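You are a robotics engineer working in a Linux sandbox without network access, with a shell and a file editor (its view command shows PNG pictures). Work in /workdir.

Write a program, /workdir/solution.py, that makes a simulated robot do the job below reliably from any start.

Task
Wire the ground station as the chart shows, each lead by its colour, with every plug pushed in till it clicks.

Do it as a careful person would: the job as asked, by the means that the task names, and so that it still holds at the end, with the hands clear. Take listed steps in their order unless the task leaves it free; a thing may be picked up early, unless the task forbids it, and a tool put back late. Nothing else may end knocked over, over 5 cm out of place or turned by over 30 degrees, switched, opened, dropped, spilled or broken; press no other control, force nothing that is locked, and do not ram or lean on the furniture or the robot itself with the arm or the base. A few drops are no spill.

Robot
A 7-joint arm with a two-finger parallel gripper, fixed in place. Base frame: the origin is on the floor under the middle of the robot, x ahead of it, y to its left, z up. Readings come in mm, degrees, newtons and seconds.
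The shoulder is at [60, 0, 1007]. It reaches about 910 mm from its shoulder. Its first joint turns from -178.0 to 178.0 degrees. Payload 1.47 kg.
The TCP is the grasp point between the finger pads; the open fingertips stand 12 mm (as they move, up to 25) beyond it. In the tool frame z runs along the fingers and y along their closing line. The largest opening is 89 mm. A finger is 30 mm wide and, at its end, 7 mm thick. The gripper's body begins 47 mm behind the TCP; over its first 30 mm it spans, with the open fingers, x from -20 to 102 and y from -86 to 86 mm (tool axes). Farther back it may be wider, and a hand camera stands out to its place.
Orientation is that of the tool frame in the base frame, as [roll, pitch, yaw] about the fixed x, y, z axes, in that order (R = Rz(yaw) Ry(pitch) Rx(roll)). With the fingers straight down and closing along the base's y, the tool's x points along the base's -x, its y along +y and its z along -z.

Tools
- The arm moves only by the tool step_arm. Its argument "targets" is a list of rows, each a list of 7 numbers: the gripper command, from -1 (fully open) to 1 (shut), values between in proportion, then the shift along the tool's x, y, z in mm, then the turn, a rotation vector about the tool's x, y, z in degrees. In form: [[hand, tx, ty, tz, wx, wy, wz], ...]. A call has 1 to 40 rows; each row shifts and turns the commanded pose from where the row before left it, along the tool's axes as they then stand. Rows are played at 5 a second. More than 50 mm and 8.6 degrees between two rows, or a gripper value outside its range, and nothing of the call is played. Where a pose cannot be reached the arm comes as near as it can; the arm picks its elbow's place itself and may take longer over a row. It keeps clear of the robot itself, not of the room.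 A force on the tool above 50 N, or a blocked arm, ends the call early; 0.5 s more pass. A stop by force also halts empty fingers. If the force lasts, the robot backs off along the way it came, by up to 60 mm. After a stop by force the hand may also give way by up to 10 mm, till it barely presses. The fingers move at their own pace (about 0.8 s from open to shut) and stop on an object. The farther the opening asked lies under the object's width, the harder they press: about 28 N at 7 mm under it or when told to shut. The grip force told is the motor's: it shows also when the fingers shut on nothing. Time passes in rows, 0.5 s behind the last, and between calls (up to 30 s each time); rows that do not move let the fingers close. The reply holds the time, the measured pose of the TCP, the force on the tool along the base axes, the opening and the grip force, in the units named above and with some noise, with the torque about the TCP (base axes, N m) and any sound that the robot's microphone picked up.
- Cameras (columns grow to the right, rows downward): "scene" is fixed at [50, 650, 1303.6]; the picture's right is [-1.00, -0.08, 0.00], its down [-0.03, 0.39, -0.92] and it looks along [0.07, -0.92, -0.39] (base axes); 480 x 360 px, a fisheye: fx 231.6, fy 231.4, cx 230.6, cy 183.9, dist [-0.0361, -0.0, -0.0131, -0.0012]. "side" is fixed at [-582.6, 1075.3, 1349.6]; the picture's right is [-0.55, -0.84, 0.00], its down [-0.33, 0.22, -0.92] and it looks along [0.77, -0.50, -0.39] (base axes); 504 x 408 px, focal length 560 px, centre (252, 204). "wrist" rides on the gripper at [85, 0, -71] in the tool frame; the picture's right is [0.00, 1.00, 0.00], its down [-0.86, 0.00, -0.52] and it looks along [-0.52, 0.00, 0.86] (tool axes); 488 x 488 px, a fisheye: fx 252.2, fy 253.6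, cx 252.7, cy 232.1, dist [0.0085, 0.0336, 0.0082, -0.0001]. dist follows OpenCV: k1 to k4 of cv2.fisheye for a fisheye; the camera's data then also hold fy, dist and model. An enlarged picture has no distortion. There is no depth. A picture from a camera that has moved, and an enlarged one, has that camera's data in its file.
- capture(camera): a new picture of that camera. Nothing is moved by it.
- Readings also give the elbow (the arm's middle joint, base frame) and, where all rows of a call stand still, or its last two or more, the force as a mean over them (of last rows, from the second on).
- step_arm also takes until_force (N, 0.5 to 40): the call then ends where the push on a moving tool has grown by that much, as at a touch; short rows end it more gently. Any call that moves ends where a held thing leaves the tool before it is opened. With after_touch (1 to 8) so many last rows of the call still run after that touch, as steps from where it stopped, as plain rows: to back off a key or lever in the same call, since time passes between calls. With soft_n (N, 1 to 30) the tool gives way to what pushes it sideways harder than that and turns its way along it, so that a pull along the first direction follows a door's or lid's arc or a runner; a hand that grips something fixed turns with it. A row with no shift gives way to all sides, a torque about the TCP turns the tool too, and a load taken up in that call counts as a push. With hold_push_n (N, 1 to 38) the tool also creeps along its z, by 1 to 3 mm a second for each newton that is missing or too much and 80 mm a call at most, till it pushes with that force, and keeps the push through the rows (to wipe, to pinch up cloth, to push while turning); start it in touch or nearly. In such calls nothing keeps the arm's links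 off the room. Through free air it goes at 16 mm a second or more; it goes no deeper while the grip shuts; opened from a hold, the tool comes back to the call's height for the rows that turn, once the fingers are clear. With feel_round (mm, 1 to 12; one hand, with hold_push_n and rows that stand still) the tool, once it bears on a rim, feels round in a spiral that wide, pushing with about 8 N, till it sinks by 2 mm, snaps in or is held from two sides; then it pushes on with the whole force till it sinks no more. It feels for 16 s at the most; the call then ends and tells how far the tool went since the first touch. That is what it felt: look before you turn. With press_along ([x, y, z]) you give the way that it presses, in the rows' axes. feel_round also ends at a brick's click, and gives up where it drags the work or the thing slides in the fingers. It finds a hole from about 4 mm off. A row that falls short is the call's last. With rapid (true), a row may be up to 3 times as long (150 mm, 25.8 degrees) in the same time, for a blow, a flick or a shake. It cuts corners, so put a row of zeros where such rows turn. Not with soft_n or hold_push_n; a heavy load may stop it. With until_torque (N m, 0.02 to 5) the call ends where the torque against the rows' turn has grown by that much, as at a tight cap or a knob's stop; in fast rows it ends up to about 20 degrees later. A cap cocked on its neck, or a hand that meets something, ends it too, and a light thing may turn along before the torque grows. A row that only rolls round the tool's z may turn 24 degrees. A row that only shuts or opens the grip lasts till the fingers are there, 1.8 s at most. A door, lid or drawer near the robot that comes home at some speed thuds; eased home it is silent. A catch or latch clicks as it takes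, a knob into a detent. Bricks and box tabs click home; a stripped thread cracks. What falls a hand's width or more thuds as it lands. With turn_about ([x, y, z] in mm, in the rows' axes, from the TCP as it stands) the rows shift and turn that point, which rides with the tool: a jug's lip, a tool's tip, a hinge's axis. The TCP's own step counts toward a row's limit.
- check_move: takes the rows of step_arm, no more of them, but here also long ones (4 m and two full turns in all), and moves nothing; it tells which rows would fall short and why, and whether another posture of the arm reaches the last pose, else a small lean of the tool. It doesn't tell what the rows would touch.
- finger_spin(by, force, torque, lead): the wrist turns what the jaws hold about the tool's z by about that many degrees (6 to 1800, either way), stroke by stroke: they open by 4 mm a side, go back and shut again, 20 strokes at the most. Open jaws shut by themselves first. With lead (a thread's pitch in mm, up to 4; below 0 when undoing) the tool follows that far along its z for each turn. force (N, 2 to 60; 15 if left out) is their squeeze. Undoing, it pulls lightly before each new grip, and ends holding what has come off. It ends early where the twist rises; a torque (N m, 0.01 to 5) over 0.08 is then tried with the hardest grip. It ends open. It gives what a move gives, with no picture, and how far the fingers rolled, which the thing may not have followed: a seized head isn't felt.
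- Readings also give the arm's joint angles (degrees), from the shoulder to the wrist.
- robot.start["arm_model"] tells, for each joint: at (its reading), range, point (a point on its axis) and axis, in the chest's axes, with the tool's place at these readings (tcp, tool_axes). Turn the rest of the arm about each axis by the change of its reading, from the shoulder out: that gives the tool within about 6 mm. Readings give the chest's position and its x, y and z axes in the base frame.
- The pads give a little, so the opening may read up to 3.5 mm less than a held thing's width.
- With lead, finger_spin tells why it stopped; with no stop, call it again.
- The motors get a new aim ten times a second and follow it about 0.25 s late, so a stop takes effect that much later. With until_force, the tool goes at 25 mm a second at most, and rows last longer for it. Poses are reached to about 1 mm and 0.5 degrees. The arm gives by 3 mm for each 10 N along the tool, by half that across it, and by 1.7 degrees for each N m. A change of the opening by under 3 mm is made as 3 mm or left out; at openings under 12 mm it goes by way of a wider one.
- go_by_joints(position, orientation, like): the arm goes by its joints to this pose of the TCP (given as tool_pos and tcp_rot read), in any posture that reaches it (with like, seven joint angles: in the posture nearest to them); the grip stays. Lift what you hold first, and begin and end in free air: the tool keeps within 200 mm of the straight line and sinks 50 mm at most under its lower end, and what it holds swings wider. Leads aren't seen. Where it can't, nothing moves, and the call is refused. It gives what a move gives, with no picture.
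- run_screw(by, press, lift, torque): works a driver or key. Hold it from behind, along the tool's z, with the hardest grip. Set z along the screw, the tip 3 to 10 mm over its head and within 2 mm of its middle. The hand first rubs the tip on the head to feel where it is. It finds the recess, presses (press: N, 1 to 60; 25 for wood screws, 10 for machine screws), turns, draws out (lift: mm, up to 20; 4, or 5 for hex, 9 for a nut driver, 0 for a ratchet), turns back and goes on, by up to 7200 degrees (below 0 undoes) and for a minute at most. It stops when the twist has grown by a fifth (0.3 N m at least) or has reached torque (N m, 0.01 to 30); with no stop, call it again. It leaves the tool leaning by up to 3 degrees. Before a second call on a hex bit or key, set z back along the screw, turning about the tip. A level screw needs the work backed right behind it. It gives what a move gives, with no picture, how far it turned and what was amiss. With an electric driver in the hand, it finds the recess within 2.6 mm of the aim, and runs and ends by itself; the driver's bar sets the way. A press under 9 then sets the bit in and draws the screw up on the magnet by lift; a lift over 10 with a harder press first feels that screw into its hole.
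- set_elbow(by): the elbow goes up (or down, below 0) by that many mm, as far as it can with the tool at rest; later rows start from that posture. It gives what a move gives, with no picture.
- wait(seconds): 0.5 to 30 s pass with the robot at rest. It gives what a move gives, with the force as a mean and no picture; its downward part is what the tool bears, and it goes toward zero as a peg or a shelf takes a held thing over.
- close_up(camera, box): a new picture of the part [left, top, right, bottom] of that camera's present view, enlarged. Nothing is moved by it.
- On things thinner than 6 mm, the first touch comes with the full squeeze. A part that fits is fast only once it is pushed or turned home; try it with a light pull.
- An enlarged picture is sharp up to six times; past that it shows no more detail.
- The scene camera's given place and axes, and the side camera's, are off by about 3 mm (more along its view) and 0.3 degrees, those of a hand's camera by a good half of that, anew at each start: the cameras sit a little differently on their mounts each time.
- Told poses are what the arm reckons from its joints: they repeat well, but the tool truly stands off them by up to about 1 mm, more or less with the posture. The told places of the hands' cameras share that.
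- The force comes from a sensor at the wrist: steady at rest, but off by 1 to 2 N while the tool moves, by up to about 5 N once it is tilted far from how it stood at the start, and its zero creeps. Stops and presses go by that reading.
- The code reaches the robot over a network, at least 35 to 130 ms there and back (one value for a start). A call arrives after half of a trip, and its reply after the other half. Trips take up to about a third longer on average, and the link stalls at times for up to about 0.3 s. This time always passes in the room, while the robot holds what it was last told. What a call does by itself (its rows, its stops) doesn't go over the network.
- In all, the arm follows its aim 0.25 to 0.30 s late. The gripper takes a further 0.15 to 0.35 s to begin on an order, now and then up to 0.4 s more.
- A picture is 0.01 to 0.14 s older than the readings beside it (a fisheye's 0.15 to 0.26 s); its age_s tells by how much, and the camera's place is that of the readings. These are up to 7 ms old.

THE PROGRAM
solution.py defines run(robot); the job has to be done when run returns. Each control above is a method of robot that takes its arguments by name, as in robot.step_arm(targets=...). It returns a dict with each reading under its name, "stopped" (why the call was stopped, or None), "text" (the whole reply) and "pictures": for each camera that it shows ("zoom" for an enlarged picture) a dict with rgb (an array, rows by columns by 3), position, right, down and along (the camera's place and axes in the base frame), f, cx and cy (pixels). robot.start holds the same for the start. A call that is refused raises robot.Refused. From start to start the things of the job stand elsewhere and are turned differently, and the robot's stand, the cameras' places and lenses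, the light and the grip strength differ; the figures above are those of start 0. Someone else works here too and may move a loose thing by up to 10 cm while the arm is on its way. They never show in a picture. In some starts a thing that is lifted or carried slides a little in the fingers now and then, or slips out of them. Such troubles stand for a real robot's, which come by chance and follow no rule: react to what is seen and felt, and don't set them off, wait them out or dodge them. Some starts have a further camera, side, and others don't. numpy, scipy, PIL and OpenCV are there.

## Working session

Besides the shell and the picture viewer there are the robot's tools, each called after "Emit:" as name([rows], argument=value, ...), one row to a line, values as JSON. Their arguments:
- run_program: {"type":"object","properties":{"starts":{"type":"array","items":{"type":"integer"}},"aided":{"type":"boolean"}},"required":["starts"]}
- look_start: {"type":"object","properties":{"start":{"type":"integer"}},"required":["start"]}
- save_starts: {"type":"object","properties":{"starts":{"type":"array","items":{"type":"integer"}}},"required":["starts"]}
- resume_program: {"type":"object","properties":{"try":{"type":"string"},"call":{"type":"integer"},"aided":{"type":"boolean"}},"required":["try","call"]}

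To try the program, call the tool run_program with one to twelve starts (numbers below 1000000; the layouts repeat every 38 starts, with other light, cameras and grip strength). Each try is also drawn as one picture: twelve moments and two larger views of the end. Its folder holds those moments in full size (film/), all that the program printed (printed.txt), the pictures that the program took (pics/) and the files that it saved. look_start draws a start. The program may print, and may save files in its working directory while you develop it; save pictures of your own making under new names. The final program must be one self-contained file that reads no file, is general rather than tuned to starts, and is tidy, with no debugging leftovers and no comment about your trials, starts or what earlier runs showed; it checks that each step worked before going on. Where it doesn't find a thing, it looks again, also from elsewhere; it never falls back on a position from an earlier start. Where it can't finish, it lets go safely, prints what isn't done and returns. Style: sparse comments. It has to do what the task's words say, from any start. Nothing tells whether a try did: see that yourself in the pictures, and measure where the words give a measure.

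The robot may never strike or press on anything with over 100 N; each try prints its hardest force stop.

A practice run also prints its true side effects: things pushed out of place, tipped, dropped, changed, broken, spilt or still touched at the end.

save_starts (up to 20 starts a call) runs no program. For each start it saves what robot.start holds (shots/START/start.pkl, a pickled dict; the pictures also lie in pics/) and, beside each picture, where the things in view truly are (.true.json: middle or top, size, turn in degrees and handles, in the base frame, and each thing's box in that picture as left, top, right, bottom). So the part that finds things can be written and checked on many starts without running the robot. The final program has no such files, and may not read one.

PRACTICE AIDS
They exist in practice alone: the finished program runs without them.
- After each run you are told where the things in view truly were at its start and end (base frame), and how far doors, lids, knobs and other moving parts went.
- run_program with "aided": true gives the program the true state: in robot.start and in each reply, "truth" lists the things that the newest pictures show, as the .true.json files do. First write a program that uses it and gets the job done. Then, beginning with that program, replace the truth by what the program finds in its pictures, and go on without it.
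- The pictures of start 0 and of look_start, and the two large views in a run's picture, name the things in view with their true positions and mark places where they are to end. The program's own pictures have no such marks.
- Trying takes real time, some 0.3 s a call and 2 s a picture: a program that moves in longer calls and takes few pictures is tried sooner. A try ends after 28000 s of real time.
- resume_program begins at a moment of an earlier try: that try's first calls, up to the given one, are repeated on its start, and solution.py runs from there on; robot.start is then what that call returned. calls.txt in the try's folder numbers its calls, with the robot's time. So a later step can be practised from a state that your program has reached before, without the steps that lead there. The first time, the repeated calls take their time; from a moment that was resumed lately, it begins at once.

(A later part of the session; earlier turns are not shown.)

```bash
cd /workdir && cat src/e_leads.py src/h_grasp.py
```

```text
COLOURS = {"red": (0.96, 0.39, 0.36), "yellow": (1.07, 0.94, 0.32),
           "green": (0.36, 0.78, 0.43), "blue": (0.35, 0.54, 0.99)}
PLUG_Z = TABLE + 6.5
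PLUG_HALF = 14.5
CORD_Z = TABLE + 2.0
MAP_X, MAP_Y = np.arange(-700.0, 701.0), np.arange(-330.0, 201.0)

Plug = namedtuple("Plug", "middle yaw cord")


def shares(colours):
    """For each lead, how much of its colour is in these values, which are relative to the bench's white."""
    chroma = colours - colours.mean(-1, keepdims=True)
    strength = np.linalg.norm(chroma, axis=-1) + 1e-6
    result = {}
    for name, colour in COLOURS.items():
        tint = np.float32(colour) - np.float32(colour).mean()
        along = chroma @ tint / np.linalg.norm(tint)
        result[name] = np.float32(along / np.linalg.norm(tint) * ramp(along / strength, 0.87, 0.95))
    return result


def behind_station(eye, points):
    """Which points of the station frame are hidden from the eye by the units or their board."""
    hidden = np.zeros(points.shape[:-1], bool)
    for half, top in ((BOARD_HALF + 3, TABLE + 16), (BOARD_HALF - 13, 845)):
        for z in np.linspace(TABLE, top, 5):
            at = points + (eye - points) * np.maximum((z - points[..., 2:]) / (eye[2] - points[..., 2:]), 0)
            hidden |= (np.abs(at[..., 0]) < half) & (at[..., 1] > -1.5)
    return hidden


def thick(mask, width):
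    disc = cv2.getStructuringElement(cv2.MORPH_ELLIPSE, (width, width))
    return cv2.morphologyEx(np.uint8(mask), cv2.MORPH_OPEN, disc) > 0


class Bench:
    """The bench as the views show it: a map in the station frame, a millimetre to a cell."""

    def __init__(self, views, frame, wired, xs=MAP_X, ys=MAP_Y):
        self.cells, self.wired = grid(xs, ys), wired
        points = at_height(self.cells, TABLE + 5)
        colours, nearest = np.zeros(points.shape, np.float32), np.full(points.shape[:2], np.inf)
        for view in views:
            eye = frame.from_base(view.pos)
            distance = np.linalg.norm(points - eye, axis=-1)
            use = view.sees(frame.to_base(points)) & ~behind_station(eye, points) & (distance < nearest)
            colours[use], nearest[use] = view.sample(frame.to_base(points))[use] / view.white(), distance[use]
        self.seen, self.light, self.share = np.isfinite(nearest), colours.max(-1), shares(colours)
        self.bulky = thick(self.seen & (self.light < 0.38), 9)
        self.raised = np.zeros_like(self.seen)
        for socket, colour in wired.items():
            near = np.linalg.norm(self.cells - [SOCKET_X[socket], 0], axis=-1) < 135
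            self.raised |= near & (self.share[colour] > 0.3)

    def read(self, layer, xy):
        xy = np.asarray(xy, float) - self.cells[0, 0]
        return ndimage.map_coordinates(np.float32(layer), [xy[..., 1], xy[..., 0]], order=1)

    def others(self, colour):
        return np.max([value for name, value in self.share.items() if name != colour], 0)

    def front_edge(self):
        """Offset and slope of the line where the bench ends."""
        xs = np.arange(-480, 481, 12.0)
        lines = grid(np.arange(-300, -90, 2.0), np.arange(-0.3, 0.3, 0.005)).reshape(-1, 2)
        on_line = np.stack(np.broadcast_arrays(xs, lines[:, :1] + lines[:, 1:] * xs), -1)
        step = self.read(self.light, on_line + [0, 4]) - self.read(self.light, on_line - [0, 4])
        score = (np.clip(step, -0.25, 0.25) * (self.read(self.seen, on_line - [0, 6]) > 0.99)).mean(1)
        return lines[score.argmax()] if score.max() > 0.07 else np.array([-260.0, 0.0])

    def room(self, colour, shoulder):
        """How far each place is from other things, the panels, the edge and the end of the arm's reach."""
        x, y = np.moveaxis(self.cells, -1, 0)
        offset, slope = self.front_edge()
        limits = np.minimum.reduce([y - offset - slope * x - 4, 690 - np.hypot(x - shoulder[0], y - shoulder[1]),
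                                    np.hypot(np.maximum(np.abs(x) - BOARD_HALF, 0), np.minimum(y, 0)) - 46])
        taken = (self.others(colour) > 0.3) | (self.bulky & (limits > 0))
        return np.minimum(ndimage.distance_transform_edt(~taken), limits)

    def follow(self, colour, start, direction):
        """Points of a cord, 5 mm apart, from the start onwards; it may pass under other leads."""
        own = np.minimum(self.share[colour], 0.8)
        trail = cv2.GaussianBlur(np.maximum(own, 0.35 * np.minimum(self.others(colour), 0.8)), (0, 0), 1.2)
        turns, ahead = np.arange(-36, 37, 3.0), np.array([5.0, 9.0, 13.0, 18.0])
        path, last_seen = [np.asarray(start, float)], 0
        while len(path) < 110 and len(path) - last_seen < 12:
            rays = path[-1] + unit(direction + turns).T[:, None] * ahead[:, None]
            best = (self.read(trail, rays).mean(1) - 0.002 * np.abs(turns)).argmax()
            direction += turns[best]
            path.append(rays[best, 0])
            if self.read(own, path[-1:])[0] > 0.25:
                last_seen = len(path)
        return np.array(path[:max(last_seen, 1)])

    def plugs(self, colour):
        """The loose plugs of that colour, the plainest first."""
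        own = np.minimum(self.share[colour] / 0.7, 1)
        covered = np.maximum(own, 0.6 * (self.others(colour) > 0.25))
        smooth = cv2.GaussianBlur(own, (0, 0), 4.0)
        rows, columns = np.nonzero((smooth > 0.5) & (smooth >= cv2.dilate(smooth, np.ones((15, 15)))))
        body, boot = grid(np.arange(-12, 13, 3), [-4, 0, 4]), grid([-19, -23, -27, -32], [0])
        flanks, front = grid(np.arange(-12, 13, 4), [-10.5, 10.5]), grid([19, 22], [-4, 0, 4])
        neck = grid([-22, -27], [-7, 7])

        def best(middles, yaws):
            axes = np.stack([unit(yaws).T, unit(yaws + 90).T], 1)

            def mean(layer, part):
                return self.read(layer, middles[:, None, None] + part.reshape(-1, 2) @ axes).mean(-1)

            score = (0.75 * mean(covered, body) + 0.25 * mean(covered, boot) - 0.6 * mean(own, flanks)
                     - 0.3 * mean(own, front) - 0.3 * mean(own, neck))
            i, j = np.unravel_index(score.argmax(), score.shape)
            return score[i, j], middles[i], yaws[j]

        found = []
        for middle in self.cells[rows, columns][np.argsort(-smooth[rows, columns])[:25]]:
            _, middle, yaw = best(middle + grid(*[np.arange(-10, 11, 2.5)] * 2).reshape(-1, 2), np.arange(0, 360, 10.0))
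            near = middle + grid(*[np.arange(-2, 2.1, 1)] * 2).reshape(-1, 2)
            found.append(best(near, yaw + np.arange(-8, 9, 2.0)))
        plugs = []
        seated = [(SOCKET_X[socket], -12) for socket in self.wired if self.wired[socket] == colour]
        for score, middle, yaw in sorted(found, key=lambda place: -place[0]):
            if score < 0.68 or any(np.linalg.norm(middle - at) < 30 for at in seated + [p.middle for p in plugs]):
                continue
            cord = self.follow(colour, middle - 20 * unit(yaw), yaw + 180)
            note("  plug", colour, round(float(score), 2), middle, wrap(yaw), len(cord) * 5, cord[-1])  # dev
            if np.linalg.norm(cord - middle, axis=1).max() > 90:
                plugs.append(Plug(middle, yaw, cord))
        return plugs

    def round_about(self, colour, point, yaw, radius):
        """Whether a cord lies where the right and the left finger would go; None where the point is covered."""
        axes, along = np.array([unit(yaw), unit(yaw + 90)]), np.arange(-17, 18)

        def covers(layer, across):
            return (self.read(layer, point + grid(along, across) @ axes) > 0.5).sum() > 8

        others = self.others(colour) > 0.3
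        if covers(others, np.arange(-radius + 2, radius - 1)):
            return None
        if covers(thick(others, 9) | self.bulky | (self.raised & others), np.arange(-18, 19)):
            return None
        own = self.share[colour] > 0.3
        return [covers(others, side * np.arange(radius - 1, 19)) or covers(own, side * np.arange(radius + 6, 19))
                for side in (-1, 1)]


OPENING = 20.0
GRIP_BEHIND = 4.5
LEANS = sorted(((side * roll, pitch) for roll in (0, 8, 15, 22, 28, 34) for side in (-1, 1) for pitch in (0, -8, -15, -24)
                if np.hypot(roll, pitch) < 35), key=lambda lean: np.hypot(*lean))


def hand_points():
    """The skin of the nearly shut gripper and of its camera, in the tool's axes."""
    heights = np.array([0, 9, 18, 26, 33, 40, 47, 56, 62, 68, 80, 100])
    halves = np.interp(heights, [0, 18, 33, 47, 56, 68], [17, 24, 24.5, 30, 39.5, 62])
    fingers = [(x * (15 if height < 50 else 20), y * half, FINGERTIP - height)
               for height, half in zip(heights, halves) for x in (-1, 0, 1) for y in (-1, -0.5, 0, 0.5, 1)]
    camera = [(x, y, FINGERTIP - height) for x in (45, 75, 102) for y in (-45, 0, 45) for height in (72, 100)]
    return np.array(fingers + camera)


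def hand_is_clear(pose, wired):
    x, y, z = (pose[:3] + hand_points() @ tool_axes(*pose[3:]).T).T
    blocks = [(left, right, 0, top) for left, right, top, _ in UNITS] + [(-BOARD_HALF, BOARD_HALF, 0, TABLE + 15)]
    blocks += [(SOCKET_X[socket] - 7, SOCKET_X[socket] + 7, -45, SOCKET_Z + 7) for socket in wired]
    return not any(np.any((x > left - 3) & (x < right + 3) & (y > front - 3) & (z < top + 3))
                   for left, right, front, top in blocks)


class Grasp:
    """The fingers on a point of a lead's axis, which lies that deep between their tips."""

    def __init__(self, point, yaw, roll, pitch, gaps):
        """gaps tells how far the right and the left finger are to stay above the bench."""
        self.point, self.yaw, self.roll, self.pitch, self.firm = point, yaw, roll, pitch, False
        rise = tool_axes(yaw, roll, pitch)[2]
        spare = min(side * across * rise[1] - gap for side, gap in zip((1, -1), gaps) for across in (6, OPENING / 2 + 7))
        self.depth = (point[2] - TABLE - 15 * abs(rise[0]) + spare) / -rise[2]

    def pose(self, point, yaw, roll=0.0, nod=0.0):
        """The tool's pose that puts the held point there."""
        angles = [yaw, roll, self.pitch + nod]
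        return np.array([*(point - (FINGERTIP - self.depth) * tool_axes(*angles)[:, 2]), *angles])

    def taking(self, short=0.0):
        along = tool_axes(self.yaw, self.roll, self.pitch)[:, 2]
        return self.pose(self.point - short * along, self.yaw, self.roll)

    def held_point(self, pose):
        return pose[:3] + (FINGERTIP - self.depth) * tool_axes(*pose[3:])[:, 2]


def find_grasp(arm, bench, colour, point, yaw):
    """The most upright grasp on a plug or a cord at that point, or None. A firm one serves to plug in."""
    radius = min(point[2], PLUG_Z) - TABLE
    cords = bench.round_about(colour, point[:2], yaw, radius)
    if cords is None:
        return None
    grasps = []
    for facing, beside in ((yaw, cords), (yaw + 180, cords[::-1])):
        for roll, pitch in LEANS:
            gap = 1.7 if radius > 4 and roll == pitch == 0 else 0.5
            grasp = Grasp(point, facing, roll, pitch, [5.0 if cord else gap for cord in beside])
            if grasp.depth > -0.4 * radius and arm.reaches(grasp.taking()) and hand_is_clear(grasp.taking(), bench.wired):
                grasp.firm = facing == yaw and radius > 4 and not all(cords) and grasp.depth > 1.2 and pitch > -20
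                grasps.append(grasp)
                break
    return max(grasps, key=lambda grasp: (grasp.firm, round(grasp.depth)), default=None)


def grasp_plug(arm, bench, colour, middle, yaw, z=PLUG_Z):
    return find_grasp(arm, bench, colour, at_height(middle - GRIP_BEHIND * unit(yaw), z), yaw)
```

```bash
cd /workdir && cat src/i_plan.py src/j_job.py
```

```text
Step = namedtuple("Step", "colour socket side plug first")


def is_short(sockets):
    return np.ptp(SOCKET_X[sockets]) < 150


def course(step, sockets):
    """Roughly where the lead will run once that step is done."""
    x = SOCKET_X[step.socket]
    if is_short(sockets):
        left, right = SOCKET_X[sockets]
        corners = [(left, 0), (left, -95), (left + 40, -130), (right - 40, -130), (right, -95), (right, 0)]
    else:
        corners = [(x, 0), (x, -85), (x - 50 * step.side, -120), step.plug.cord[-1]]
    return np.concatenate([np.linspace(a, b, 40) for a, b in zip(corners, corners[1:])])


def next_for(colour, sockets, plugs, wired):
    """Which plug of a lead goes in next: rather the inner one, and rather one that draws the cord than shoves it."""
    sides = {socket: side for socket, side in zip(sockets, (-1, 1)) if socket not in wired}
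    if len(sides) == 1:
        return Step(colour, *sides.popitem(), plugs[0], False)
    steps = []
    for plug, other in zip(plugs, plugs[::-1]):
        far_end = plug.cord[-1] if plug is other else other.middle
        side = 1 if plug.middle[0] > far_end[0] else -1
        steps.append(Step(colour, sockets[side > 0], side, plug, True))
    return max(steps, key=lambda step: step.side * (SOCKET_X[step.socket] - step.plug.middle[0])
               - abs(SOCKET_X[step.socket]))


def burden(step, sockets, plugs):
    """How much that step would get in the way. A lead is finished once begun, and short ones arch over the rest."""
    if not step.first:
        return -6.0
    path = course(step, sockets)
    gaps = [np.linalg.norm(path - plug.middle, axis=1).min()
            for colour in plugs if colour != step.colour for plug in plugs[colour]]
    return sum(ramp(45.0 - gap, 0.0, 30.0) for gap in gaps) - 4.0 * is_short(sockets)


def best_shift(bench, room, plug, point, anchor):
    """Where to move a point of a lead so that the plug comes to lie in the open, and how good that is.

    Near the fingers the lead moves with them; farther off it trails."""
    moves = (np.array([20, 35, 50, 70, 95, 125])[:, None, None] * unit(np.arange(0, 360, 15.0)).T).reshape(-1, 2)
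    span = np.linalg.norm(point - plug.middle)
    places = np.tile(plug.middle, (len(moves), 1))
    for share in np.linspace(0.1, 1, 10):
        cord = point + share * moves - places
        places = places + cord * np.maximum(1 - span / np.linalg.norm(cord, axis=1, keepdims=True), 0)
    places += (plug.middle + moves - places) * (1 - ramp(span, 50, 130))
    rest = plug.cord[-1] - point
    shoved = np.maximum(moves @ rest, 0) / (np.linalg.norm(rest) + 10)
    score = (np.minimum(bench.read(room, places), 28) + 2 * np.minimum(bench.read(room, point + moves) - 8, 0)
             - 0.04 * np.linalg.norm(moves, axis=1) - 0.12 * shoved - 0.02 * span
             - 30 * (np.linalg.norm(places - plug.middle, axis=1) < 15))
    if anchor is not None:
        socket, length = anchor
        distance = np.linalg.norm(point + moves - [SOCKET_X[socket], -40], axis=1)
        score -= 1000 * ((distance > length - 15) | (distance < 0.5 * length))
    return score.max(), point + moves[score.argmax()]


TRAVEL_Z = 885.0
CARRY_Z = 815.0
LANE_Y = -80.0


class Job:
    def __init__(self, robot):
        self.arm = Arm(robot)
        self.chart, self.wired = None, {}
        self.setbacks, self.chance = Counter(), np.random.default_rng(0)
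        self.calibrated = False
        self.held, self.resting_place = None, None

    def empty_sockets(self):
        return [socket for socket in range(8) if socket not in self.wired]

    def search_room(self):
        """Yields rough frames of the station: from where the hand is, then from further places."""
        arm = self.arm
        views = [arm.look()]
        offset = arm.measured()[0] - SHOULDER
        for swing in (None, 0, -45, 45):
            if swing is not None:
                arm.frame = Frame([*SHOULDER[:2], 0.0], heading(offset) + swing - 90)
                if not arm.upright([0, 380, 1150, 90, 0, -20]):
                    continue
                views = views[1 if swing == 0 else 0:] + [arm.look()]
            frame, score = locate_station(views)
            note("locate", round(score, 2), frame and frame.origin, frame and frame.yaw)  # dev
            if score > 0.22:
                yield frame

    def find_station(self):
        """Finds the station by its sockets. The first time this also tells how the camera sits on the gripper."""
        arm, sockets = self.arm, self.empty_sockets()
        for rough in self.search_room():
            arm.frame = rough
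            arm.upright(arm.camera_pose(0, -50, 1130, 90))
            arm.fingers(OPENING)
            views = [arm.look_from(x, -130, 965, yaw) for x, yaw in ((30, 15), (280, 15), (-30, 165), (-290, 165))]
            if self.calibrated:
                slack, needed = [50, 50, 1.0, 3] + [0.01] * 6, (len(sockets) + 1) // 2
            else:
                arm.offset = np.mean([view.told_offset for view in views], 0)
                slack, needed = [50, 50, 1.0, 10] + [2.5] * 3 + [0.3] * 3, 5
            start = snap_to_rings(views, rough) if sockets else rough
            frame, mount, seen = fit_station(views, start, sockets or range(8), arm.mount, arm.offset, slack)
            if len(seen) >= needed:
                arm.frame, arm.mount, self.calibrated = frame, mount, True
                note("frame", frame.origin, frame.yaw, "shoulder", arm.shoulder())  # dev
                return
        raise Trouble("the station was not found")

    def study_chart(self):
        arm = self.arm
        sides = (1, -1) if arm.shoulder()[0] > -75 else (-1, 1)
        for y, z in ((-20, 1130), (60, 1180)):
            for side in sides:
                arm.go(arm.camera_pose(-75 + 90 * side, y, z, 90 - 90 * side, 35 * side), rest=2)
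                self.chart = (read_chart(arm.look_closely(chart_plane(20)[2:-2, 5:-7]), arm.frame)
                              or read_chart(arm.look(), arm.frame))
                if self.chart:
                    return
        raise Trouble("the chart could not be read")

    def view_socket(self, socket, other_side=False):
        """Goes to where the camera looks at the socket from the front and above."""
        arm, x = self.arm, SOCKET_X[socket]
        side = 1 if (arm.outward([x, -120]) < 90) != other_side else -1
        arm.go(arm.camera_pose(x + 50 * side, -120, 956, 90 - 75 * side), rest=2)

    def sight_socket(self, socket):
        """Corrects the station's frame by the socket and its neighbours; tells whether the station had kept its place."""
        arm = self.arm
        sockets = [near for near in self.empty_sockets() if abs(SOCKET_X[near] - SOCKET_X[socket]) < 110]
        for other_side in (False, True):
            self.view_socket(socket, other_side)
            frame, _, seen = fit_station([arm.look()], arm.frame, sockets, arm.mount, arm.offset,
                                         [20, 20, 0.01, 0.5] + [0.01] * 6)
            if socket in seen:
                moved = np.linalg.norm((frame.to_base(socket_points()) - arm.frame.to_base(socket_points()))[socket])
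                arm.frame = frame
                return moved < 5
        arm.go(arm.camera_pose(0, -50, 1130, 90, 0, -20), rest=2)
        self.find_station()
        return False

    def survey(self, further=False):
        arm, views = self.arm, []
        y, z = (-120, 1100) if further else (-80, 1040)
        for x in sorted((-340, 0, 340), key=lambda x: x * -np.sign(arm.pose()[0])):
            poses = [arm.camera_pose(x, y, z, 90, 0, pitch) for pitch in (-20, -10, 0)]
            arm.go(next((pose for pose in poses if arm.stretch(pose) > 290), poses[-1]), rest=2)
            views.append(arm.look())
        arm.untwist()
        keep("survey", views, self)  # dev
        return Bench(views, arm.frame, self.wired)

    def choose(self, bench):
        """The next step, and the plug's grasp if there is one."""
        plugs, options = {}, []
        for colour, sockets in self.chart.items():
            missing = sum(socket not in self.wired for socket in sockets)
            plugs[colour] = bench.plugs(colour)[:missing] if missing else []
            if missing == 1 and not plugs[colour]:
                socket = next(socket for socket in sockets if socket in self.wired)
                cord = max((bench.follow(colour, [SOCKET_X[socket] + x, -35], -90) for x in (-16, -8, 0, 8, 16)), key=len)
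                if len(cord) > 8:
                    plugs[colour] = [Plug(cord[-1] + 4 * (cord[-1] - cord[-3]), None, cord[::-1])]
        for colour in (colour for colour in plugs if plugs[colour]):
            step = next_for(colour, self.chart[colour], plugs[colour], self.wired)
            grasp = None if step.plug.yaw is None else grasp_plug(self.arm, bench, colour, *step.plug[:2])
            effort = 0.0 if grasp and grasp.firm else 0.7 if grasp else 1.2
            cost = burden(step, self.chart[colour], plugs) + effort + 4.0 * (self.setbacks[colour] // 5)
            note("  option", colour, step.socket, round(cost, 1), grasp and (grasp.firm, grasp.roll, grasp.pitch, round(grasp.depth, 1)))  # dev
            options.append((cost, step, grasp))
        if not options:
            raise Trouble("no loose plug is in sight")
        return min(options, key=lambda option: option[0])[1:]

    def examine(self, colour, plug, facing):
        """Looks closely at a plug, from above and aslant, and returns its grasp or None."""
        arm, views = self.arm, []
        for ahead, half in ((-10, 45), (80, 32)):
            arm.go(arm.camera_pose(*(plug.middle + ahead * unit(facing)), TRAVEL_Z + 71, facing), rest=2)
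            views.append(arm.look_closely(at_height(plug.middle + grid([-half, half], [-half, half]), PLUG_Z)))
        outline = at_height(plug.middle + grid([-17, 17], [-7, 7]) @ turn("z", plug.yaw)[:2, :2].T, TABLE + 3)
        plain = [view for view in views if not behind_station(arm.frame.from_base(view.pos), outline).any()]
        fit, misfit = fit_plug(plain or views[:1], arm.frame, colour, [*plug.middle, PLUG_Z, plug.yaw, 0],
                               [10, 10, 3 if len(plain) == 2 else 0.3, 10, 0.5])
        note("fit", colour, fit, round(misfit, 2), len(plain))  # dev
        keep("examine", views, self)  # dev
        if misfit > 0.25:
            raise Trouble(f"the {colour} plug is not where it was seen")
        near = Bench(views[:1], arm.frame, self.wired, *(fit[:2, None].round() + np.arange(-45.0, 46.0)))
        return grasp_plug(arm, near, colour, fit[:2], fit[3], fit[2] if fit[2] > PLUG_Z + 3.5 else PLUG_Z)

    def take(self, colour, grasp, widths):
        arm, above = self.arm, grasp.taking(80)
        arm.fingers(OPENING)
        arm.go([*above[:2], TRAVEL_Z, *above[3:]], above)
        stopped = arm.move(grasp.taking(12), grasp.taking(), pace=4, until_force=5, rest=2)
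        if stopped and np.linalg.norm(arm.pose()[:3] - grasp.taking()[:3]) > 2.0:
            raise Trouble(f"the fingers met something beside the {colour} lead")
        arm.fingers(0)
        note("took", colour, grasp.taking(), round(grasp.depth, 1), arm.width(), arm.force())  # dev
        if not widths[0] < arm.width() < widths[1]:
            raise Trouble(f"the fingers shut on {arm.width():.0f} mm instead of the {colour} lead")
        self.held, self.resting_place = grasp, (grasp.point[:2], grasp.yaw, grasp.roll)

    def lay_down(self, place, yaw, roll=0.0):
        arm, grasp = self.arm, self.held
        height = grasp.held_point(arm.pose())[2]
        arm.go(grasp.pose(at_height(place, max(height, TABLE + 30)), yaw, roll), pace=15, until_force=10)
        arm.move(grasp.pose(at_height(place, grasp.point[2] + 1), yaw, roll), pace=4, until_force=4)
        self.let_go()

    def let_go(self):
        arm, self.held = self.arm, None
        arm.fingers(max(OPENING, arm.width() + 4) if arm.grip == 1.0 else OPENING)
        pose = arm.pose()
        if pose[2] < TRAVEL_Z - 5:
            along = tool_axes(*pose[3:])[:, 2]
            arm.go([*(pose[:3] + along * (TRAVEL_Z - pose[2]) / along[2] - [0, 3, 0]), *pose[3:]], pace=20)

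    def withdraw(self):
        """Puts down what the fingers hold and brings the hand up."""
        try:
            if self.held and self.arm.holds():
                self.lay_down(*self.resting_place)
        except Trouble as trouble:
            print(trouble)
        try:
            self.let_go()
        except Trouble as trouble:
            print(trouble)

    def clear_plug(self, bench, step, grasp):
        """Moves a plug into the open, by itself or by its cord."""
        arm, colour, plug = self.arm, step.colour, step.plug
        room = bench.room(colour, arm.shoulder())
        anchors = [socket for socket in self.chart[colour] if socket in self.wired]
        options = []
        for index in [None] * bool(grasp) + list(range(4, len(plug.cord) - (24 if anchors else 3), 3)):
            if index is not None:
                point, yaw = plug.cord[index], heading(plug.cord[index - 3] - plug.cord[index + 3])
                if bench.read(bench.share[colour], [point])[0] < 0.3:
                    continue
                height = PLUG_Z if bench.read(thick(bench.share[colour] > 0.3, 9), [point])[0] > 0.5 else CORD_Z
                grasp = find_grasp(arm, bench, colour, at_height(point, height), yaw)
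            if grasp:
                anchor = (anchors[0], 5 * (len(plug.cord) - (index or -3)) - 25) if anchors else None
                score, place = best_shift(bench, room, plug, grasp.point[:2], anchor)
                doubt = self.chance.uniform(0, 4 * self.setbacks[colour]) + 3 * max(1 - grasp.depth, 0)
                options.append((score - doubt, index, grasp, place))
        if not options or max(option[0] for option in options) < -500:
            raise Trouble(f"there is no getting at the {colour} lead")
        score, index, grasp, place = max(options, key=lambda option: option[0])
        note("shift", colour, index, round(score, 1), grasp.point, place)  # dev
        if index is None:
            grasp = self.examine(colour, plug, grasp.yaw)
            if not grasp:
                raise Trouble(f"there is no getting at the {colour} plug")
        self.take(colour, grasp, (1.5, 19))
        arm.go(grasp.taking(25), pace=10)
        level = np.clip(wrap(2 * grasp.yaw) / 2, -40, 40) if index is None else 0.0
        self.lay_down(place, grasp.yaw - level)

    def carry(self, bench, step):
        """Brings the held plug before its socket."""
        arm, grasp, x = self.arm, self.held, SOCKET_X[step.socket]
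        lifted = grasp.taking((CARRY_Z - grasp.point[2]) / np.cos(np.radians(np.hypot(grasp.roll, grasp.pitch))))
        path = [lifted]
        if step.first:
            stage = np.array([x + (56 * step.side if is_short(self.chart[step.colour]) else 0), LANE_Y])
            if step.side * (stage[0] - grasp.point[0]) > 0:
                path.append(grasp.pose(at_height(stage, CARRY_Z), 90 - 90 * step.side))
                self.resting_place = (stage, 90 - 90 * step.side)
        arm.go(*path, grasp.pose([x, -56, CARRY_Z], 90), pace=20, rest=2)
        keep("hand", [arm.look_closely(grasp.held_point(arm.pose()) + at_height(grid([-25, 25], [-15, 35]), 0))], self)  # dev
        arm.go(grasp.pose([x, -42, SOCKET_Z], 90), pace=5, until_force=8, rest=3)
        note("carried", arm.width(), arm.force())  # dev
        if not 11.5 < arm.width() < 15.5:
            raise Trouble(f"the {step.colour} plug slipped in the fingers")

    def push_home(self, socket, ahead):
        """Pushes the held plug in from that far before home, rocking it and giving way sideways, till it clicks."""
        arm, grasp = self.arm, self.held
        home = np.array([SOCKET_X[socket], -PLUG_HALF - GRIP_BEHIND, SOCKET_Z])
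        zero, drift, flex, push, felt, arm.sounds = arm.force(), np.zeros(3), 0.0, 0.0, False, ""
        rocking = np.array([[0, 0, 0, 0, 0, 2], [0, 0, 0, 2, 0, 0], [0, 0, 0, 0, 0, -2], [0, 0, 0, -2, 0, 0]])
        while ahead < 20 and push < 26 and "snap" not in arm.sounds:
            pose = grasp.pose(home + drift + [0, ahead, 0.25 * flex], 90, nod=-0.18 * flex)
            stopped = arm.move(*(pose + rocking if push > 3.5 else []), pose, pace=3, rest=2)
            force, offset = arm.force() - zero, grasp.held_point(arm.pose()) - home
            push = -force[1]
            note(" push", ahead, offset, force, arm.sounds)  # dev
            if stopped or offset[1] > 4:
                break
            if felt and push > 12 and offset[1] < -8:
                break
            if not felt and push > 7 and offset[1] < 0.28 * push - 10.5:
                arm.play([[1.0] + [0.0] * 6] * 10, hold_push_n=9, feel_round=5,
                         press_along=tool_axes(*pose[3:])[1].tolist())
                arm.aim, felt = arm.measured(), True
                offset = grasp.held_point(arm.pose()) - home
                note(" felt", offset, arm.force() - zero, arm.state["stopped"])  # dev
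                drift, ahead, flex = offset * [1, 0, 1], offset[1], 0.0
                continue
            drift += [0.25, 0.0, 0.15] * force * (push > 2)
            ahead += 2
            flex = max(ahead - offset[1] - 1, 0) * (push > 2)
        arm.move(grasp.pose(home + drift + [0, min(offset[1], 1.0) - 0.5, 0], 90), pace=3)
        return "snap" in arm.sounds

    def plug_in(self, step):
        arm, grasp = self.arm, self.held
        if not self.push_home(step.socket, -15):
            point = grasp.held_point(arm.pose())
            arm.move(grasp.pose([point[0], -45, point[2]], 90), pace=3)
            arm.go(grasp.pose([point[0], -50, CARRY_Z], 90), pace=10)
            raise Trouble(f"the {step.colour} plug did not click into socket {step.socket + 1}")
        self.wired[step.socket] = step.colour
        self.let_go()

    def next_step(self, further):
        bench = self.survey(further)
        step, grasp = self.choose(bench)
        note("step", step.colour, step.socket, self.arm.state["time_s"], self.arm.state["joint angles"])  # dev
        self.setbacks[step.colour] += 1
        if grasp and grasp.firm and self.setbacks[step.colour] % 4:
            if not self.sight_socket(step.socket):
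                raise Trouble("the station has moved")
            grasp = self.examine(step.colour, step.plug, grasp.yaw)
            if grasp and grasp.firm:
                self.take(step.colour, grasp, (11.5, 15.5))
                self.carry(bench, step)
                self.plug_in(step)
                self.setbacks[step.colour] = 0
                return
        self.clear_plug(bench, step, grasp)

    def inspect(self):
        """Looks at every plug that has clicked; one that is not home any more is struck off."""
        arm = self.arm
        for socket, colour in sorted(self.wired.items()):
            self.view_socket(socket)
            middle = [SOCKET_X[socket], -PLUG_HALF, SOCKET_Z]
            view = arm.look_closely(middle + at_height(grid([-35, 35], [-45, 15]), 0))
            fit, misfit = fit_plug([view], arm.frame, colour, [*middle, 90, 0], [10, 10, 0.1, 1, 0.2])
            note("inspect", socket, fit - [*middle, 90, 0], round(misfit, 2))  # dev
            keep("inspect", [view], self)  # dev
        return True

    def work(self):
        self.find_station()
        self.study_chart()
        troubled = 0
        for _ in range(30):
            try:
                if not self.empty_sockets() and self.inspect():
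                    return
                self.next_step(troubled % 3 == 2)
                troubled = 0
            except Trouble as trouble:
                print(trouble)
                note("TROUBLE", trouble)  # dev
                troubled += 1
                self.withdraw()


def run(robot):
    job = Job(robot)
    try:
        job.work()
    except (Trouble, robot.Refused) as trouble:
        print(trouble)
    finally:  # dev
        dump(job)  # dev
    job.withdraw()
    if job.empty_sockets():
        print("Not done: no plug has clicked into sockets", [socket + 1 for socket in job.empty_sockets()])
    else:
        print("All eight plugs have clicked home.")
```

```bash
cd /workdir && cat src/b_station.py src/d_calib.py src/f_fit.py src/g_chart.py && cat devhead.py build.py lib.py lg.py sv.py
```

```text
def surface_maps(views, z, axis):
    """Evidence, from -1 to 1, for each kind of surface on a level plane."""
    points = at_height(grid(axis, axis), z)
    sums, count = {}, np.zeros(points.shape[:2])
    for view in views:
        seen = view.sees(points)
        if not seen.any():
            continue
        colour = view.sample(points)
        colour = colour / table_white(colour[seen])
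        light, cool = colour.mean(-1), colour[..., 1:].min(-1)
        teal = ramp((cool - colour[..., 0]) / (cool + 0.05), 0.12, 0.25)
        kinds = {"teal": teal, "white": ramp(light, 0.62, 0.78), "dark": ramp(light, 0.6, 0.45) * (1 - teal),
                 "grey": ramp(light, 0.42, 0.52) * ramp(light, 0.88, 0.78) * (1 - teal)}
        for kind, value in kinds.items():
            sums[kind] = sums.get(kind, 0.0) + (2 * value - 1) * seen
        count += seen
    return {kind: cv2.GaussianBlur(total / np.maximum(count, 1), (0, 0), 1.0) for kind, total in sums.items()}


def locate_station(views):
    """Rough frame of the station from the tops of its units and the bench in front, and how well they fit."""
    step = 5.0
    axis = np.arange(-1300, 1301, step)
    high, low = surface_maps(views, 830, axis), surface_maps(views, TABLE, axis)
    if not high or not low:
        return None, 0.0
    weights = {"teal": 1.5, "grey": 1.5, "dark": 1.0}
    parts = [(high[kind], grid(np.linspace(left + 8, right - 8, 5), np.linspace(12, 190, 5)), weights[kind])
             for left, right, _, kind in UNITS]
    along = np.linspace(-290, 290, 16)
    parts += [(low["white"], grid(along, [-14, -45, -90]), 1.5), (-low["white"], grid(along, [10]), 1.0),
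              (low["white"], grid([-400, -335, 335, 400], [-60, -20, 0]), 0.5),
              (high["white"], grid([-335, 335], [40, 100, 160]), 0.5)]

    def scores(origins, yaw):
        total = 0.0
        for evidence, points, weight in parts:
            where = origins[:, None] + points.reshape(-1, 2) @ turn("z", yaw)[:2, :2].T
            cell = np.clip(np.rint((where - axis[0]) / step).astype(int), 0, len(axis) - 1)
            total = total + weight * evidence[cell[..., 1], cell[..., 0]].mean(1)
        return total / sum(part[2] for part in parts)

    def best(candidates):
        found = [(scores(origins, yaw), origins, yaw) for origins, yaw in candidates]
        return max(((s.max(), origins[s.argmax()], yaw) for s, origins, yaw in found), key=lambda f: f[0])

    ahead = grid(np.arange(-450, 451, 18), np.arange(280, 800, 15)).reshape(-1, 2)
    _, origin, yaw = best((SHOULDER[:2] + ahead @ turn("z", a)[:2, :2].T, a) for a in np.arange(-180, 180, 4.0))
    near = grid(np.arange(-24, 25, 3), np.arange(-24, 25, 3)).reshape(-1, 2)
    score, origin, yaw = best((origin + near, a) for a in yaw + np.arange(-5, 5.1, 0.5))
    return Frame([*origin, 0.0], yaw), float(score)




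def socket_points():
    return np.stack([SOCKET_X, np.zeros(8), np.full(8, SOCKET_Z)], 1)


def ring_map(view, frame, xs, zs):
    """How much each place of the panels' plane looks like a light ring round a dark hole."""
    plane = grid(xs, zs)
    points = frame.to_base(np.insert(plane, 1, 0.0, axis=-1))
    light = np.log(view.sample(points).mean(-1) + 20.0)
    radius = np.linalg.norm(grid(np.arange(-24, 25), np.arange(-24, 25)), axis=-1) * (xs[1] - xs[0])
    hole, ring, rim = (cv2.filter2D(light, -1, np.float32(band / band.sum()))
                       for band in (radius < 2.3, (radius > 4.0) & (radius < 6.3), (radius > 8.2) & (radius < 10.5)))
    template = cv2.GaussianBlur(np.float32(((radius > 3.0) & (radius < 7.0)) - 0.5 * (radius <= 3.0)), (0, 0), 1.6)
    match = cv2.matchTemplate(cv2.copyMakeBorder(light, *[19] * 4, cv2.BORDER_REPLICATE), template[5:-5, 5:-5],
                              cv2.TM_CCOEFF_NORMED)
    seen = cv2.erode(np.uint8(view.sees(points)), np.ones((37, 37), np.uint8))
    return np.maximum(match, 0) * ramp(ring - hole, 0.0, 0.1) * ramp(ring - rim, -0.03, 0.03) * seen


def peak(values, row, column):
    """Fractional place of a local maximum."""
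    patch = values[row - 1:row + 2, column - 1:column + 2]
    shift = [(line[0] - line[2]) / (2 * min(line[0] - 2 * line[1] + line[2], -1e-6))
             for line in (patch[:, 1], patch[1])]
    return np.array([row, column]) + np.clip(shift, -1, 1)


def snap_to_rings(views, frame):
    """Shifts and turns a rough frame till its sockets fall on the rings that the views show."""
    xs, zs = np.arange(-340, 320, 0.5), np.arange(730, 850, 0.5)
    moves = np.stack(np.meshgrid(np.arange(-36, 37, 2.0), np.arange(-36, 37, 2.0), np.arange(-7, 7.1, 0.5)), -1)
    moves = moves.reshape(-1, 3)
    angle = np.radians(moves[:, 2:])
    x, y = moves[:, :1] + SOCKET_X * np.cos(angle), moves[:, 1:2] + SOCKET_X * np.sin(angle)
    total = 0.0
    for view in views:
        rings = cv2.GaussianBlur(cv2.dilate(ring_map(view, frame, xs, zs) ** 3, np.ones((17, 11))), (0, 0), 4.0)
        eye = frame.from_base(view.pos)
        share = -eye[1] / (y - eye[1])
        column = np.clip((eye[0] + share * (x - eye[0]) - xs[0]) * 2, 0, len(xs) - 1).astype(int)
        row = np.clip((eye[2] + share * (SOCKET_Z - eye[2]) - zs[0]) * 2, 0, len(zs) - 1).astype(int)
        total = total + rings[row, column].sum(1)
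    move = moves[total.argmax()]
    return Frame(frame.to_base([*move[:2], 0.0]), frame.yaw + move[2])


def sight_rings(views, frame, sockets, within):
    """Pixels of these sockets in each view, which may be off by that many mm as a whole."""
    span = np.arange(-within - 13, within + 13.1, 0.5)
    offsets = grid(span, span)
    sightings = []
    for view in views:
        maps = [ring_map(view, frame, SOCKET_X[socket] + span, SOCKET_Z + span) for socket in sockets]
        votes = cv2.GaussianBlur(sum(cv2.dilate(rings, np.ones((5, 5))) ** 2 for rings in maps), (0, 0), 2.0)
        shift = offsets.reshape(-1, 2)[(votes * (np.linalg.norm(offsets, axis=-1) < within)).argmax()]
        near = np.linalg.norm(offsets - shift, axis=-1) < 3.5
        for socket, rings in zip(sockets, maps):
            row, column = np.unravel_index((rings * near).argmax(), rings.shape)
            if rings[row, column] > 0.5 and rings[row - 2:row + 3, column - 2:column + 3].min() > 0.2:
                up, along = span[0] + peak(rings, row, column) / 2
                pixel = view.project(frame.to_base([SOCKET_X[socket] + along, 0.0, SOCKET_Z + up]))
                sightings.append((view, socket, pixel))
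    return sightings


def fit_station(views, start, sockets, mount, offset, slack):
    """Fits the station's frame and the camera's mount to the empty sockets in the views.

    slack tells how far the origin, the yaw and the mount may be off. Also returns the sockets that agree."""
    def apply(values):
        for view in views:
            view.set_mount(mount + values[4:], offset)
        return Frame(start.origin + values[:3], start.yaw + values[3])

    def misses(values):
        places = apply(values).to_base(socket_points())
        errors = [view.project(places[socket]) - pixel for view, socket, pixel in sightings]
        return np.concatenate([np.ravel(errors) / 0.5, values / slack])

    values = np.zeros(10)
    for within in (13.0, 5.0, 2.0):
        sightings = sight_rings(views, apply(values), sockets, within)
        fit = least_squares(misses, values, loss="soft_l1", f_scale=1.5)
        values = fit.x
    errors = np.linalg.norm(fit.fun[:-10].reshape(-1, 2), axis=1)
    note("rings", [(s[1], round(e / 2, 1)) for s, e in zip(sightings, errors)], values[:4])  # dev
    return apply(values), mount + values[4:], {sighting[1] for sighting, error in zip(sightings, errors) if error < 2.5}


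def plug_axes(yaw, pitch):
    return Rotation.from_euler("yz", [pitch, yaw], degrees=True).as_matrix()


def plug_parts(width):
    """Corners of a plug's body, boot and pin; x runs from the body's middle towards the pin."""
    corners = np.array([[a * p, b * q] for p, q in ((1, 0.72), (0.72, 1)) for a in (-1, 1) for b in (-1, 1)])

    def stack(*rings):
        return np.concatenate([np.insert(corners * radius, 0, x, axis=1) for x, radius in rings])

    return [stack((PLUG_HALF, width), (-11.5, width), (-PLUG_HALF, 4.5)), stack((-PLUG_HALF, 3.7), (-25, 2.6)),
            stack((PLUG_HALF, 3.2), (PLUG_HALF + 14, 3.2))]


def outside(corners, pixels):
    """Roughly how far the pixels lie outside the hull of these corners."""
    hull = corners[cv2.convexHull(np.float32(corners), returnPoints=False)[:, 0]]
    sides = np.roll(hull, -1, 0) - hull
    normals = sides[:, ::-1] * [1, -1] / (np.linalg.norm(sides, axis=1, keepdims=True) + 1e-9)
    return (pixels @ normals.T - np.sum(hull * normals, 1)).max(1)


def fit_plug(views, frame, colour, guess, slack):
    """Fits [x, y, z, yaw, pitch] of a plug's body to its outline in the views. Also returns the misfit, 0 to 1."""
    start, slack = np.array([*guess, 6.6]), np.array([*slack, 0.5])

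    def outlines(view, values):
        axes = plug_axes(*values[3:5])
        return [view.project(frame.to_base(values[:3] + part @ axes.T)) for part in plug_parts(values[5])]

    def evidence(view, share, values, blur):
        scale = view.focal[0] / np.linalg.norm(frame.to_base(values[:3]) - view.pos)
        body, boot, pin = outlines(view, values)
        margin, step = (2 + 3 * blur) * scale, max(0.6 * blur * scale, 1)
        low = np.maximum(np.vstack([body, boot]).min(0) - margin, 0)
        high = np.minimum(np.vstack([body, boot]).max(0) + margin, np.array(view.rgb.shape[1::-1]) - 1)
        pixels = grid(np.arange(low[0], high[0], step), np.arange(low[1], high[1], step)).reshape(-1, 2)
        own = cv2.GaussianBlur(ramp(share[colour], 0.15, 0.55), (0, 0), 0.8 * blur * scale)
        hidden = np.max([value for name, value in share.items() if name != colour], 0) > 0.25
        hidden = cv2.dilate(np.uint8(hidden), np.ones((int(scale) + 1,) * 2))
        columns, rows = np.rint(pixels).astype(int).T
        keep = (hidden[rows, columns] == 0) & (outside(pin, pixels) > 0.5 * scale) & (outside(body, pixels) < margin)
        return pixels[keep], own[rows, columns][keep], 0.47 * blur * scale

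    def misses(values):
        errors = []
        for view, (pixels, own, soft) in zip(views, targets):
            body, boot, _ = outlines(view, values)
            depth = np.minimum(outside(body, pixels), outside(boot, pixels))
            errors.append((0.5 - 0.5 * np.tanh(depth / soft / 2) - own) * 60 / np.sqrt(len(own)))
        return np.concatenate([*errors, (values - start) / slack])

    colours, values = [shares(view.rgb / view.white()) for view in views], start
    for blur in (3.0, 1.2, 0.6):
        targets = [evidence(view, share, values, blur) for view, share in zip(views, colours)]
        if min(len(own) for _, own, _ in targets) < 40:
            return start[:5], 1.0
        fit = least_squares(lambda change: misses(values + change - 10), np.full(6, 10.0), diff_step=0.01, max_nfev=12)
        values = values + fit.x - 10
    return values[:5], float(np.sqrt(np.sum(fit.fun[:-6] ** 2) / len(views)) / 60)


def chart_plane(step):
    """Points of the plane behind the station where the chart leans."""
    across, up = np.moveaxis(grid(np.arange(-480, 330, step), np.arange(-110, 150, step)), -1, 0)
    return np.stack([across, 405 + 0.545 * up, 883 + 0.839 * up], -1)


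def read_chart(view, frame):
    """For each colour, the two sockets that the chart joins with it, counted from the left; or None."""
    points = frame.to_base(chart_plane(1.0))
    dots = []
    for colour, share in shares(view.sample(points) / view.white()).items():
        share = cv2.GaussianBlur(share * view.sees(points), (0, 0), 1.0)
        labels, count = ndimage.label(share > 0.25)
        depth = ndimage.distance_transform_edt(labels > 0)
        pieces = np.arange(count + 1)
        is_line = ndimage.sum(labels > 0, labels, pieces) > 9 * ndimage.maximum(depth, labels, pieces) ** 2 + 60
        weight = cv2.GaussianBlur(np.float32(share * is_line[labels]), (0, 0), 4.5)
        for _ in range(2):
            row, column = np.unravel_index(weight.argmax(), weight.shape)
            if weight[row, column] < 0.15:
                return None
            dots.append((column, row, colour))
            cv2.circle(weight, (int(column), int(row)), 20, 0.0, -1)
    columns, rows, colours = zip(*sorted(dots))
    note("chart", sorted((int(c), int(r), n) for c, r, n in dots))  # dev
    if np.diff(columns).min() < 12 or np.abs(np.polyval(np.polyfit(columns, rows, 1), columns) - rows).max() > 9:
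        return None
    return {colour: [socket for socket in range(8) if colours[socket] == colour] for colour in COLOURS}

import pickle
LOG=open('log.txt','w');KEPT=[]
def _fmt(x):
    if isinstance(x,np.ndarray): return np.round(x.astype(float),1).tolist()
    if isinstance(x,(float,np.floating)): return round(float(x),2)
    if isinstance(x,np.generic): return x.item()
    if isinstance(x,(list,tuple)): return [_fmt(v) for v in x]
    return x
def note(*a): print(*[_fmt(x) for x in a],file=LOG,flush=True)
def note_reply(arm):
    s=arm.state
    h=[l for l in s['text'].splitlines() if l.startswith('heard')]
    if s['stopped'] or h or 'out of reach' in s['text']: note('   !',s['time_s'],str(s['stopped'])[:90],h,[l for l in s['text'].splitlines() if 'out of reach' in l]+[s['joint angles']] if 'out of reach' in s['text'] else '',arm.pose(),s['grip_width'])
def _pack(v):
    d=dict(v.__dict__);d['rgb']=cv2.imencode('.png',np.uint8(v.rgb))[1];return d
def keep(tag,views,job):
    a=job.arm;g=job.held
    KEPT.append(dict(tag=tag,views=[_pack(v) for v in views],F=(a.frame.origin,a.frame.yaw),wired=dict(job.wired),t=a.state['time_s'],pose=a.pose(),grasp=g and dict(g.__dict__)))
def dump(job):
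    pickle.dump(KEPT,open('kept.pkl','wb'));note('end',job.wired,job.arm.state['time_s'])
    json.dump({'F':[job.arm.frame.origin.tolist(),job.arm.frame.yaw]},open('frame.json','w'))
import json
import sys,glob
src=''.join(open(f).read() for f in sorted(glob.glob('/workdir/src/[a-y]_*.py')))
if 'final' in sys.argv: src=''.join(l for l in src.splitlines(True) if not l.rstrip().endswith('# dev'))
else: src+=open('/workdir/devhead.py').read()
compile(src,'solution.py','exec');open('/workdir/solution.py','w').write(src)
import glob,pickle,json,time
for f in sorted(glob.glob('/workdir/src/[a-y]_*.py')): exec(compile(open(f).read(),f,'exec'))
np.set_printoptions(precision=2,suppress=True,linewidth=160)
def load7(s):
    d=pickle.load(open(f'runs/007_start{s}/data.pkl','rb'))
    V={}
    for tag,p,pos,ax,w in d['pics']:
        p=dict(p);p['rgb']=cv2.imdecode(p['rgb'],1)
        V.setdefault(tag,[]).append(View(p,pos,ax,w))
    return d,V,Frame(*d['F'])
def save(name,im): cv2.imwrite(name,np.clip(im,0,255).astype(np.uint8)[...,::-1] if im.ndim==3 else np.clip(im,0,255).astype(np.uint8))
def pic_view(path,opening=28):
    d=json.load(open(path[:-4]+'.json'));d['rgb']=cv2.imread(path)[:,:,::-1]
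    right,along=np.array(d['right']),np.array(d['along']);down=np.array(d['down'])
    x=-.857*down-.515*along;z=-.515*down+.857*along
    u,_,v=np.linalg.svd(np.stack([x,right,z],1));ax=u@v
    return View(d,np.array(d['position'])-ax@CAMERA_AT,ax,opening)
def unpack(d):
    v=View.__new__(View);v.__dict__.update(d);v.rgb=np.float32(cv2.imdecode(d['rgb'],1));return v
def draw_plug(v,F,p,w=6.6):
    im=np.uint8(v.rgb).copy()
    for part in plug_parts(w)[:2]:
        uv=v.project(F.to_base(p[:3]+part@plug_axes(*p[3:5]).T))
        cv2.polylines(im,[np.int32(cv2.convexHull(np.float32(uv))*16)],True,(0,0,0),1,cv2.LINE_AA,4)
    return im
def tile(ims,cols,w=244):
    ims=[cv2.resize(np.uint8(i),(w,w*i.shape[0]//i.shape[1]),interpolation=cv2.INTER_AREA) for i in ims]
    while len(ims)%cols: ims.append(ims[0]*0)
    return np.vstack([np.hstack(ims[i:i+cols]) for i in range(0,len(ims),cols)])
VERBOSE=[1]
def _fmt(x):
    if isinstance(x,np.ndarray): return np.round(x.astype(float),1).tolist()
    if isinstance(x,(float,np.floating)): return round(float(x),2)
    if isinstance(x,np.generic): return x.item()
    if isinstance(x,(list,tuple)): return [_fmt(v) for v in x]
    return x
def note(*a):
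    if VERBOSE[0]: print(*[_fmt(x) for x in a])
def keep(*a): pass
def fake_job(F,wired={}):
    j=Job.__new__(Job);a=j.arm=Arm.__new__(Arm);a.frame=F
    j.wired=dict(wired);j.chart={'red':[1,2],'yellow':[0,4],'green':[5,6],'blue':[3,7]};j.setbacks=Counter();j.chance=np.random.default_rng(0);return j
import sys,glob,re
for d in sorted(glob.glob('runs/'+sys.argv[1]+'*')):
    out=[];last=None
    for l in open(d+'/log.txt'):
        w=l.split()
        if l.startswith('step'): out.append(f'| {w[1][0].upper()}{w[2]}@{float(w[3]):.0f}')
        elif l.startswith('shift'): out.append('shift'+(':plug' if w[2]=='None' else ':'+w[2]))
        elif l.startswith('took'):
            v=[float(x) for x in re.findall(r'-?\d+\.?\d*',l)]
            out.append(f'({v[0]:.0f},{v[1]:.0f}'+(f' r{v[4]:.0f}' if v[4] else '')+(f' p{v[5]:.0f}' if v[5] else '')+(f' d{v[6]}' if v[6]!=4.8 else '')+')')
        elif l.startswith(' felt'): out.append('felt'+re.search(r'\[.*?\]',l).group(0).replace(' ',''))
        elif l.startswith(' push') and 'snap' in l: out.append('snap%d'%max(last,-float(w[6].strip(','))))
        elif l.startswith(' push'): last=-float(w[6].strip(','))
        elif l.startswith('TROUBLE'): out.append('!!'+('SLIP' if 'left the tool' in l else l[8:70].strip()))
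        elif 'thud' in l or 'pop' in l: out.append('THUD' if 'thud' in l else 'POP')
        elif l.startswith('NOTE'): out.append(l[5:].strip())
        elif l.startswith('end'): out.append(f'end {l.count(":")} {w[-1]}')
    print(d[5:],' '.join(out))
# sv.py rundir tag first count [cols width]
import sys
from lib import *
VERBOSE[0]=0
def top(k,x0=-600,x1=600,y0=-260,y1=40):
    F=Frame(*k['F']);pts=at_height(grid(np.arange(x0,x1),np.arange(y0,y1)),755);acc=np.zeros(pts.shape);best=np.full(pts.shape[:2],1e9)
    for v in map(unpack,k['views']):
        eye=F.from_base(v.pos);seen=v.sees(F.to_base(pts));d=np.linalg.norm(pts-eye,axis=-1)
        m=seen&(d<best);acc[m]=v.sample(F.to_base(pts))[m]/v.white()*215;best[m]=d[m]
    im=np.uint8(np.clip(acc[::-1],0,255)).copy();cv2.putText(im,f"{k['t']:.0f}",(5,30),0,1,(0,0,0),2);return im
if __name__=='__main__':
    K=[k for d in sys.argv[1].split(',') for k in pickle.load(open(glob.glob(f'runs/{d}')[0]+'/kept.pkl','rb')) if k['tag']==sys.argv[2]]
    K=eval('K['+sys.argv[3]+']') if ':' in sys.argv[3] else [K[int(i)] for i in sys.argv[3].split(',')]
    cols,w=(int(sys.argv[4]),int(sys.argv[5])) if len(sys.argv)>4 else (2,720) if sys.argv[2]=='survey' else (6,220)
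    ims=[top(k) for k in K] if sys.argv[2]=='survey' else [unpack(v).rgb for k in K for v in k['views']]
    save('pics/sv.png',tile(ims,cols,w))
```

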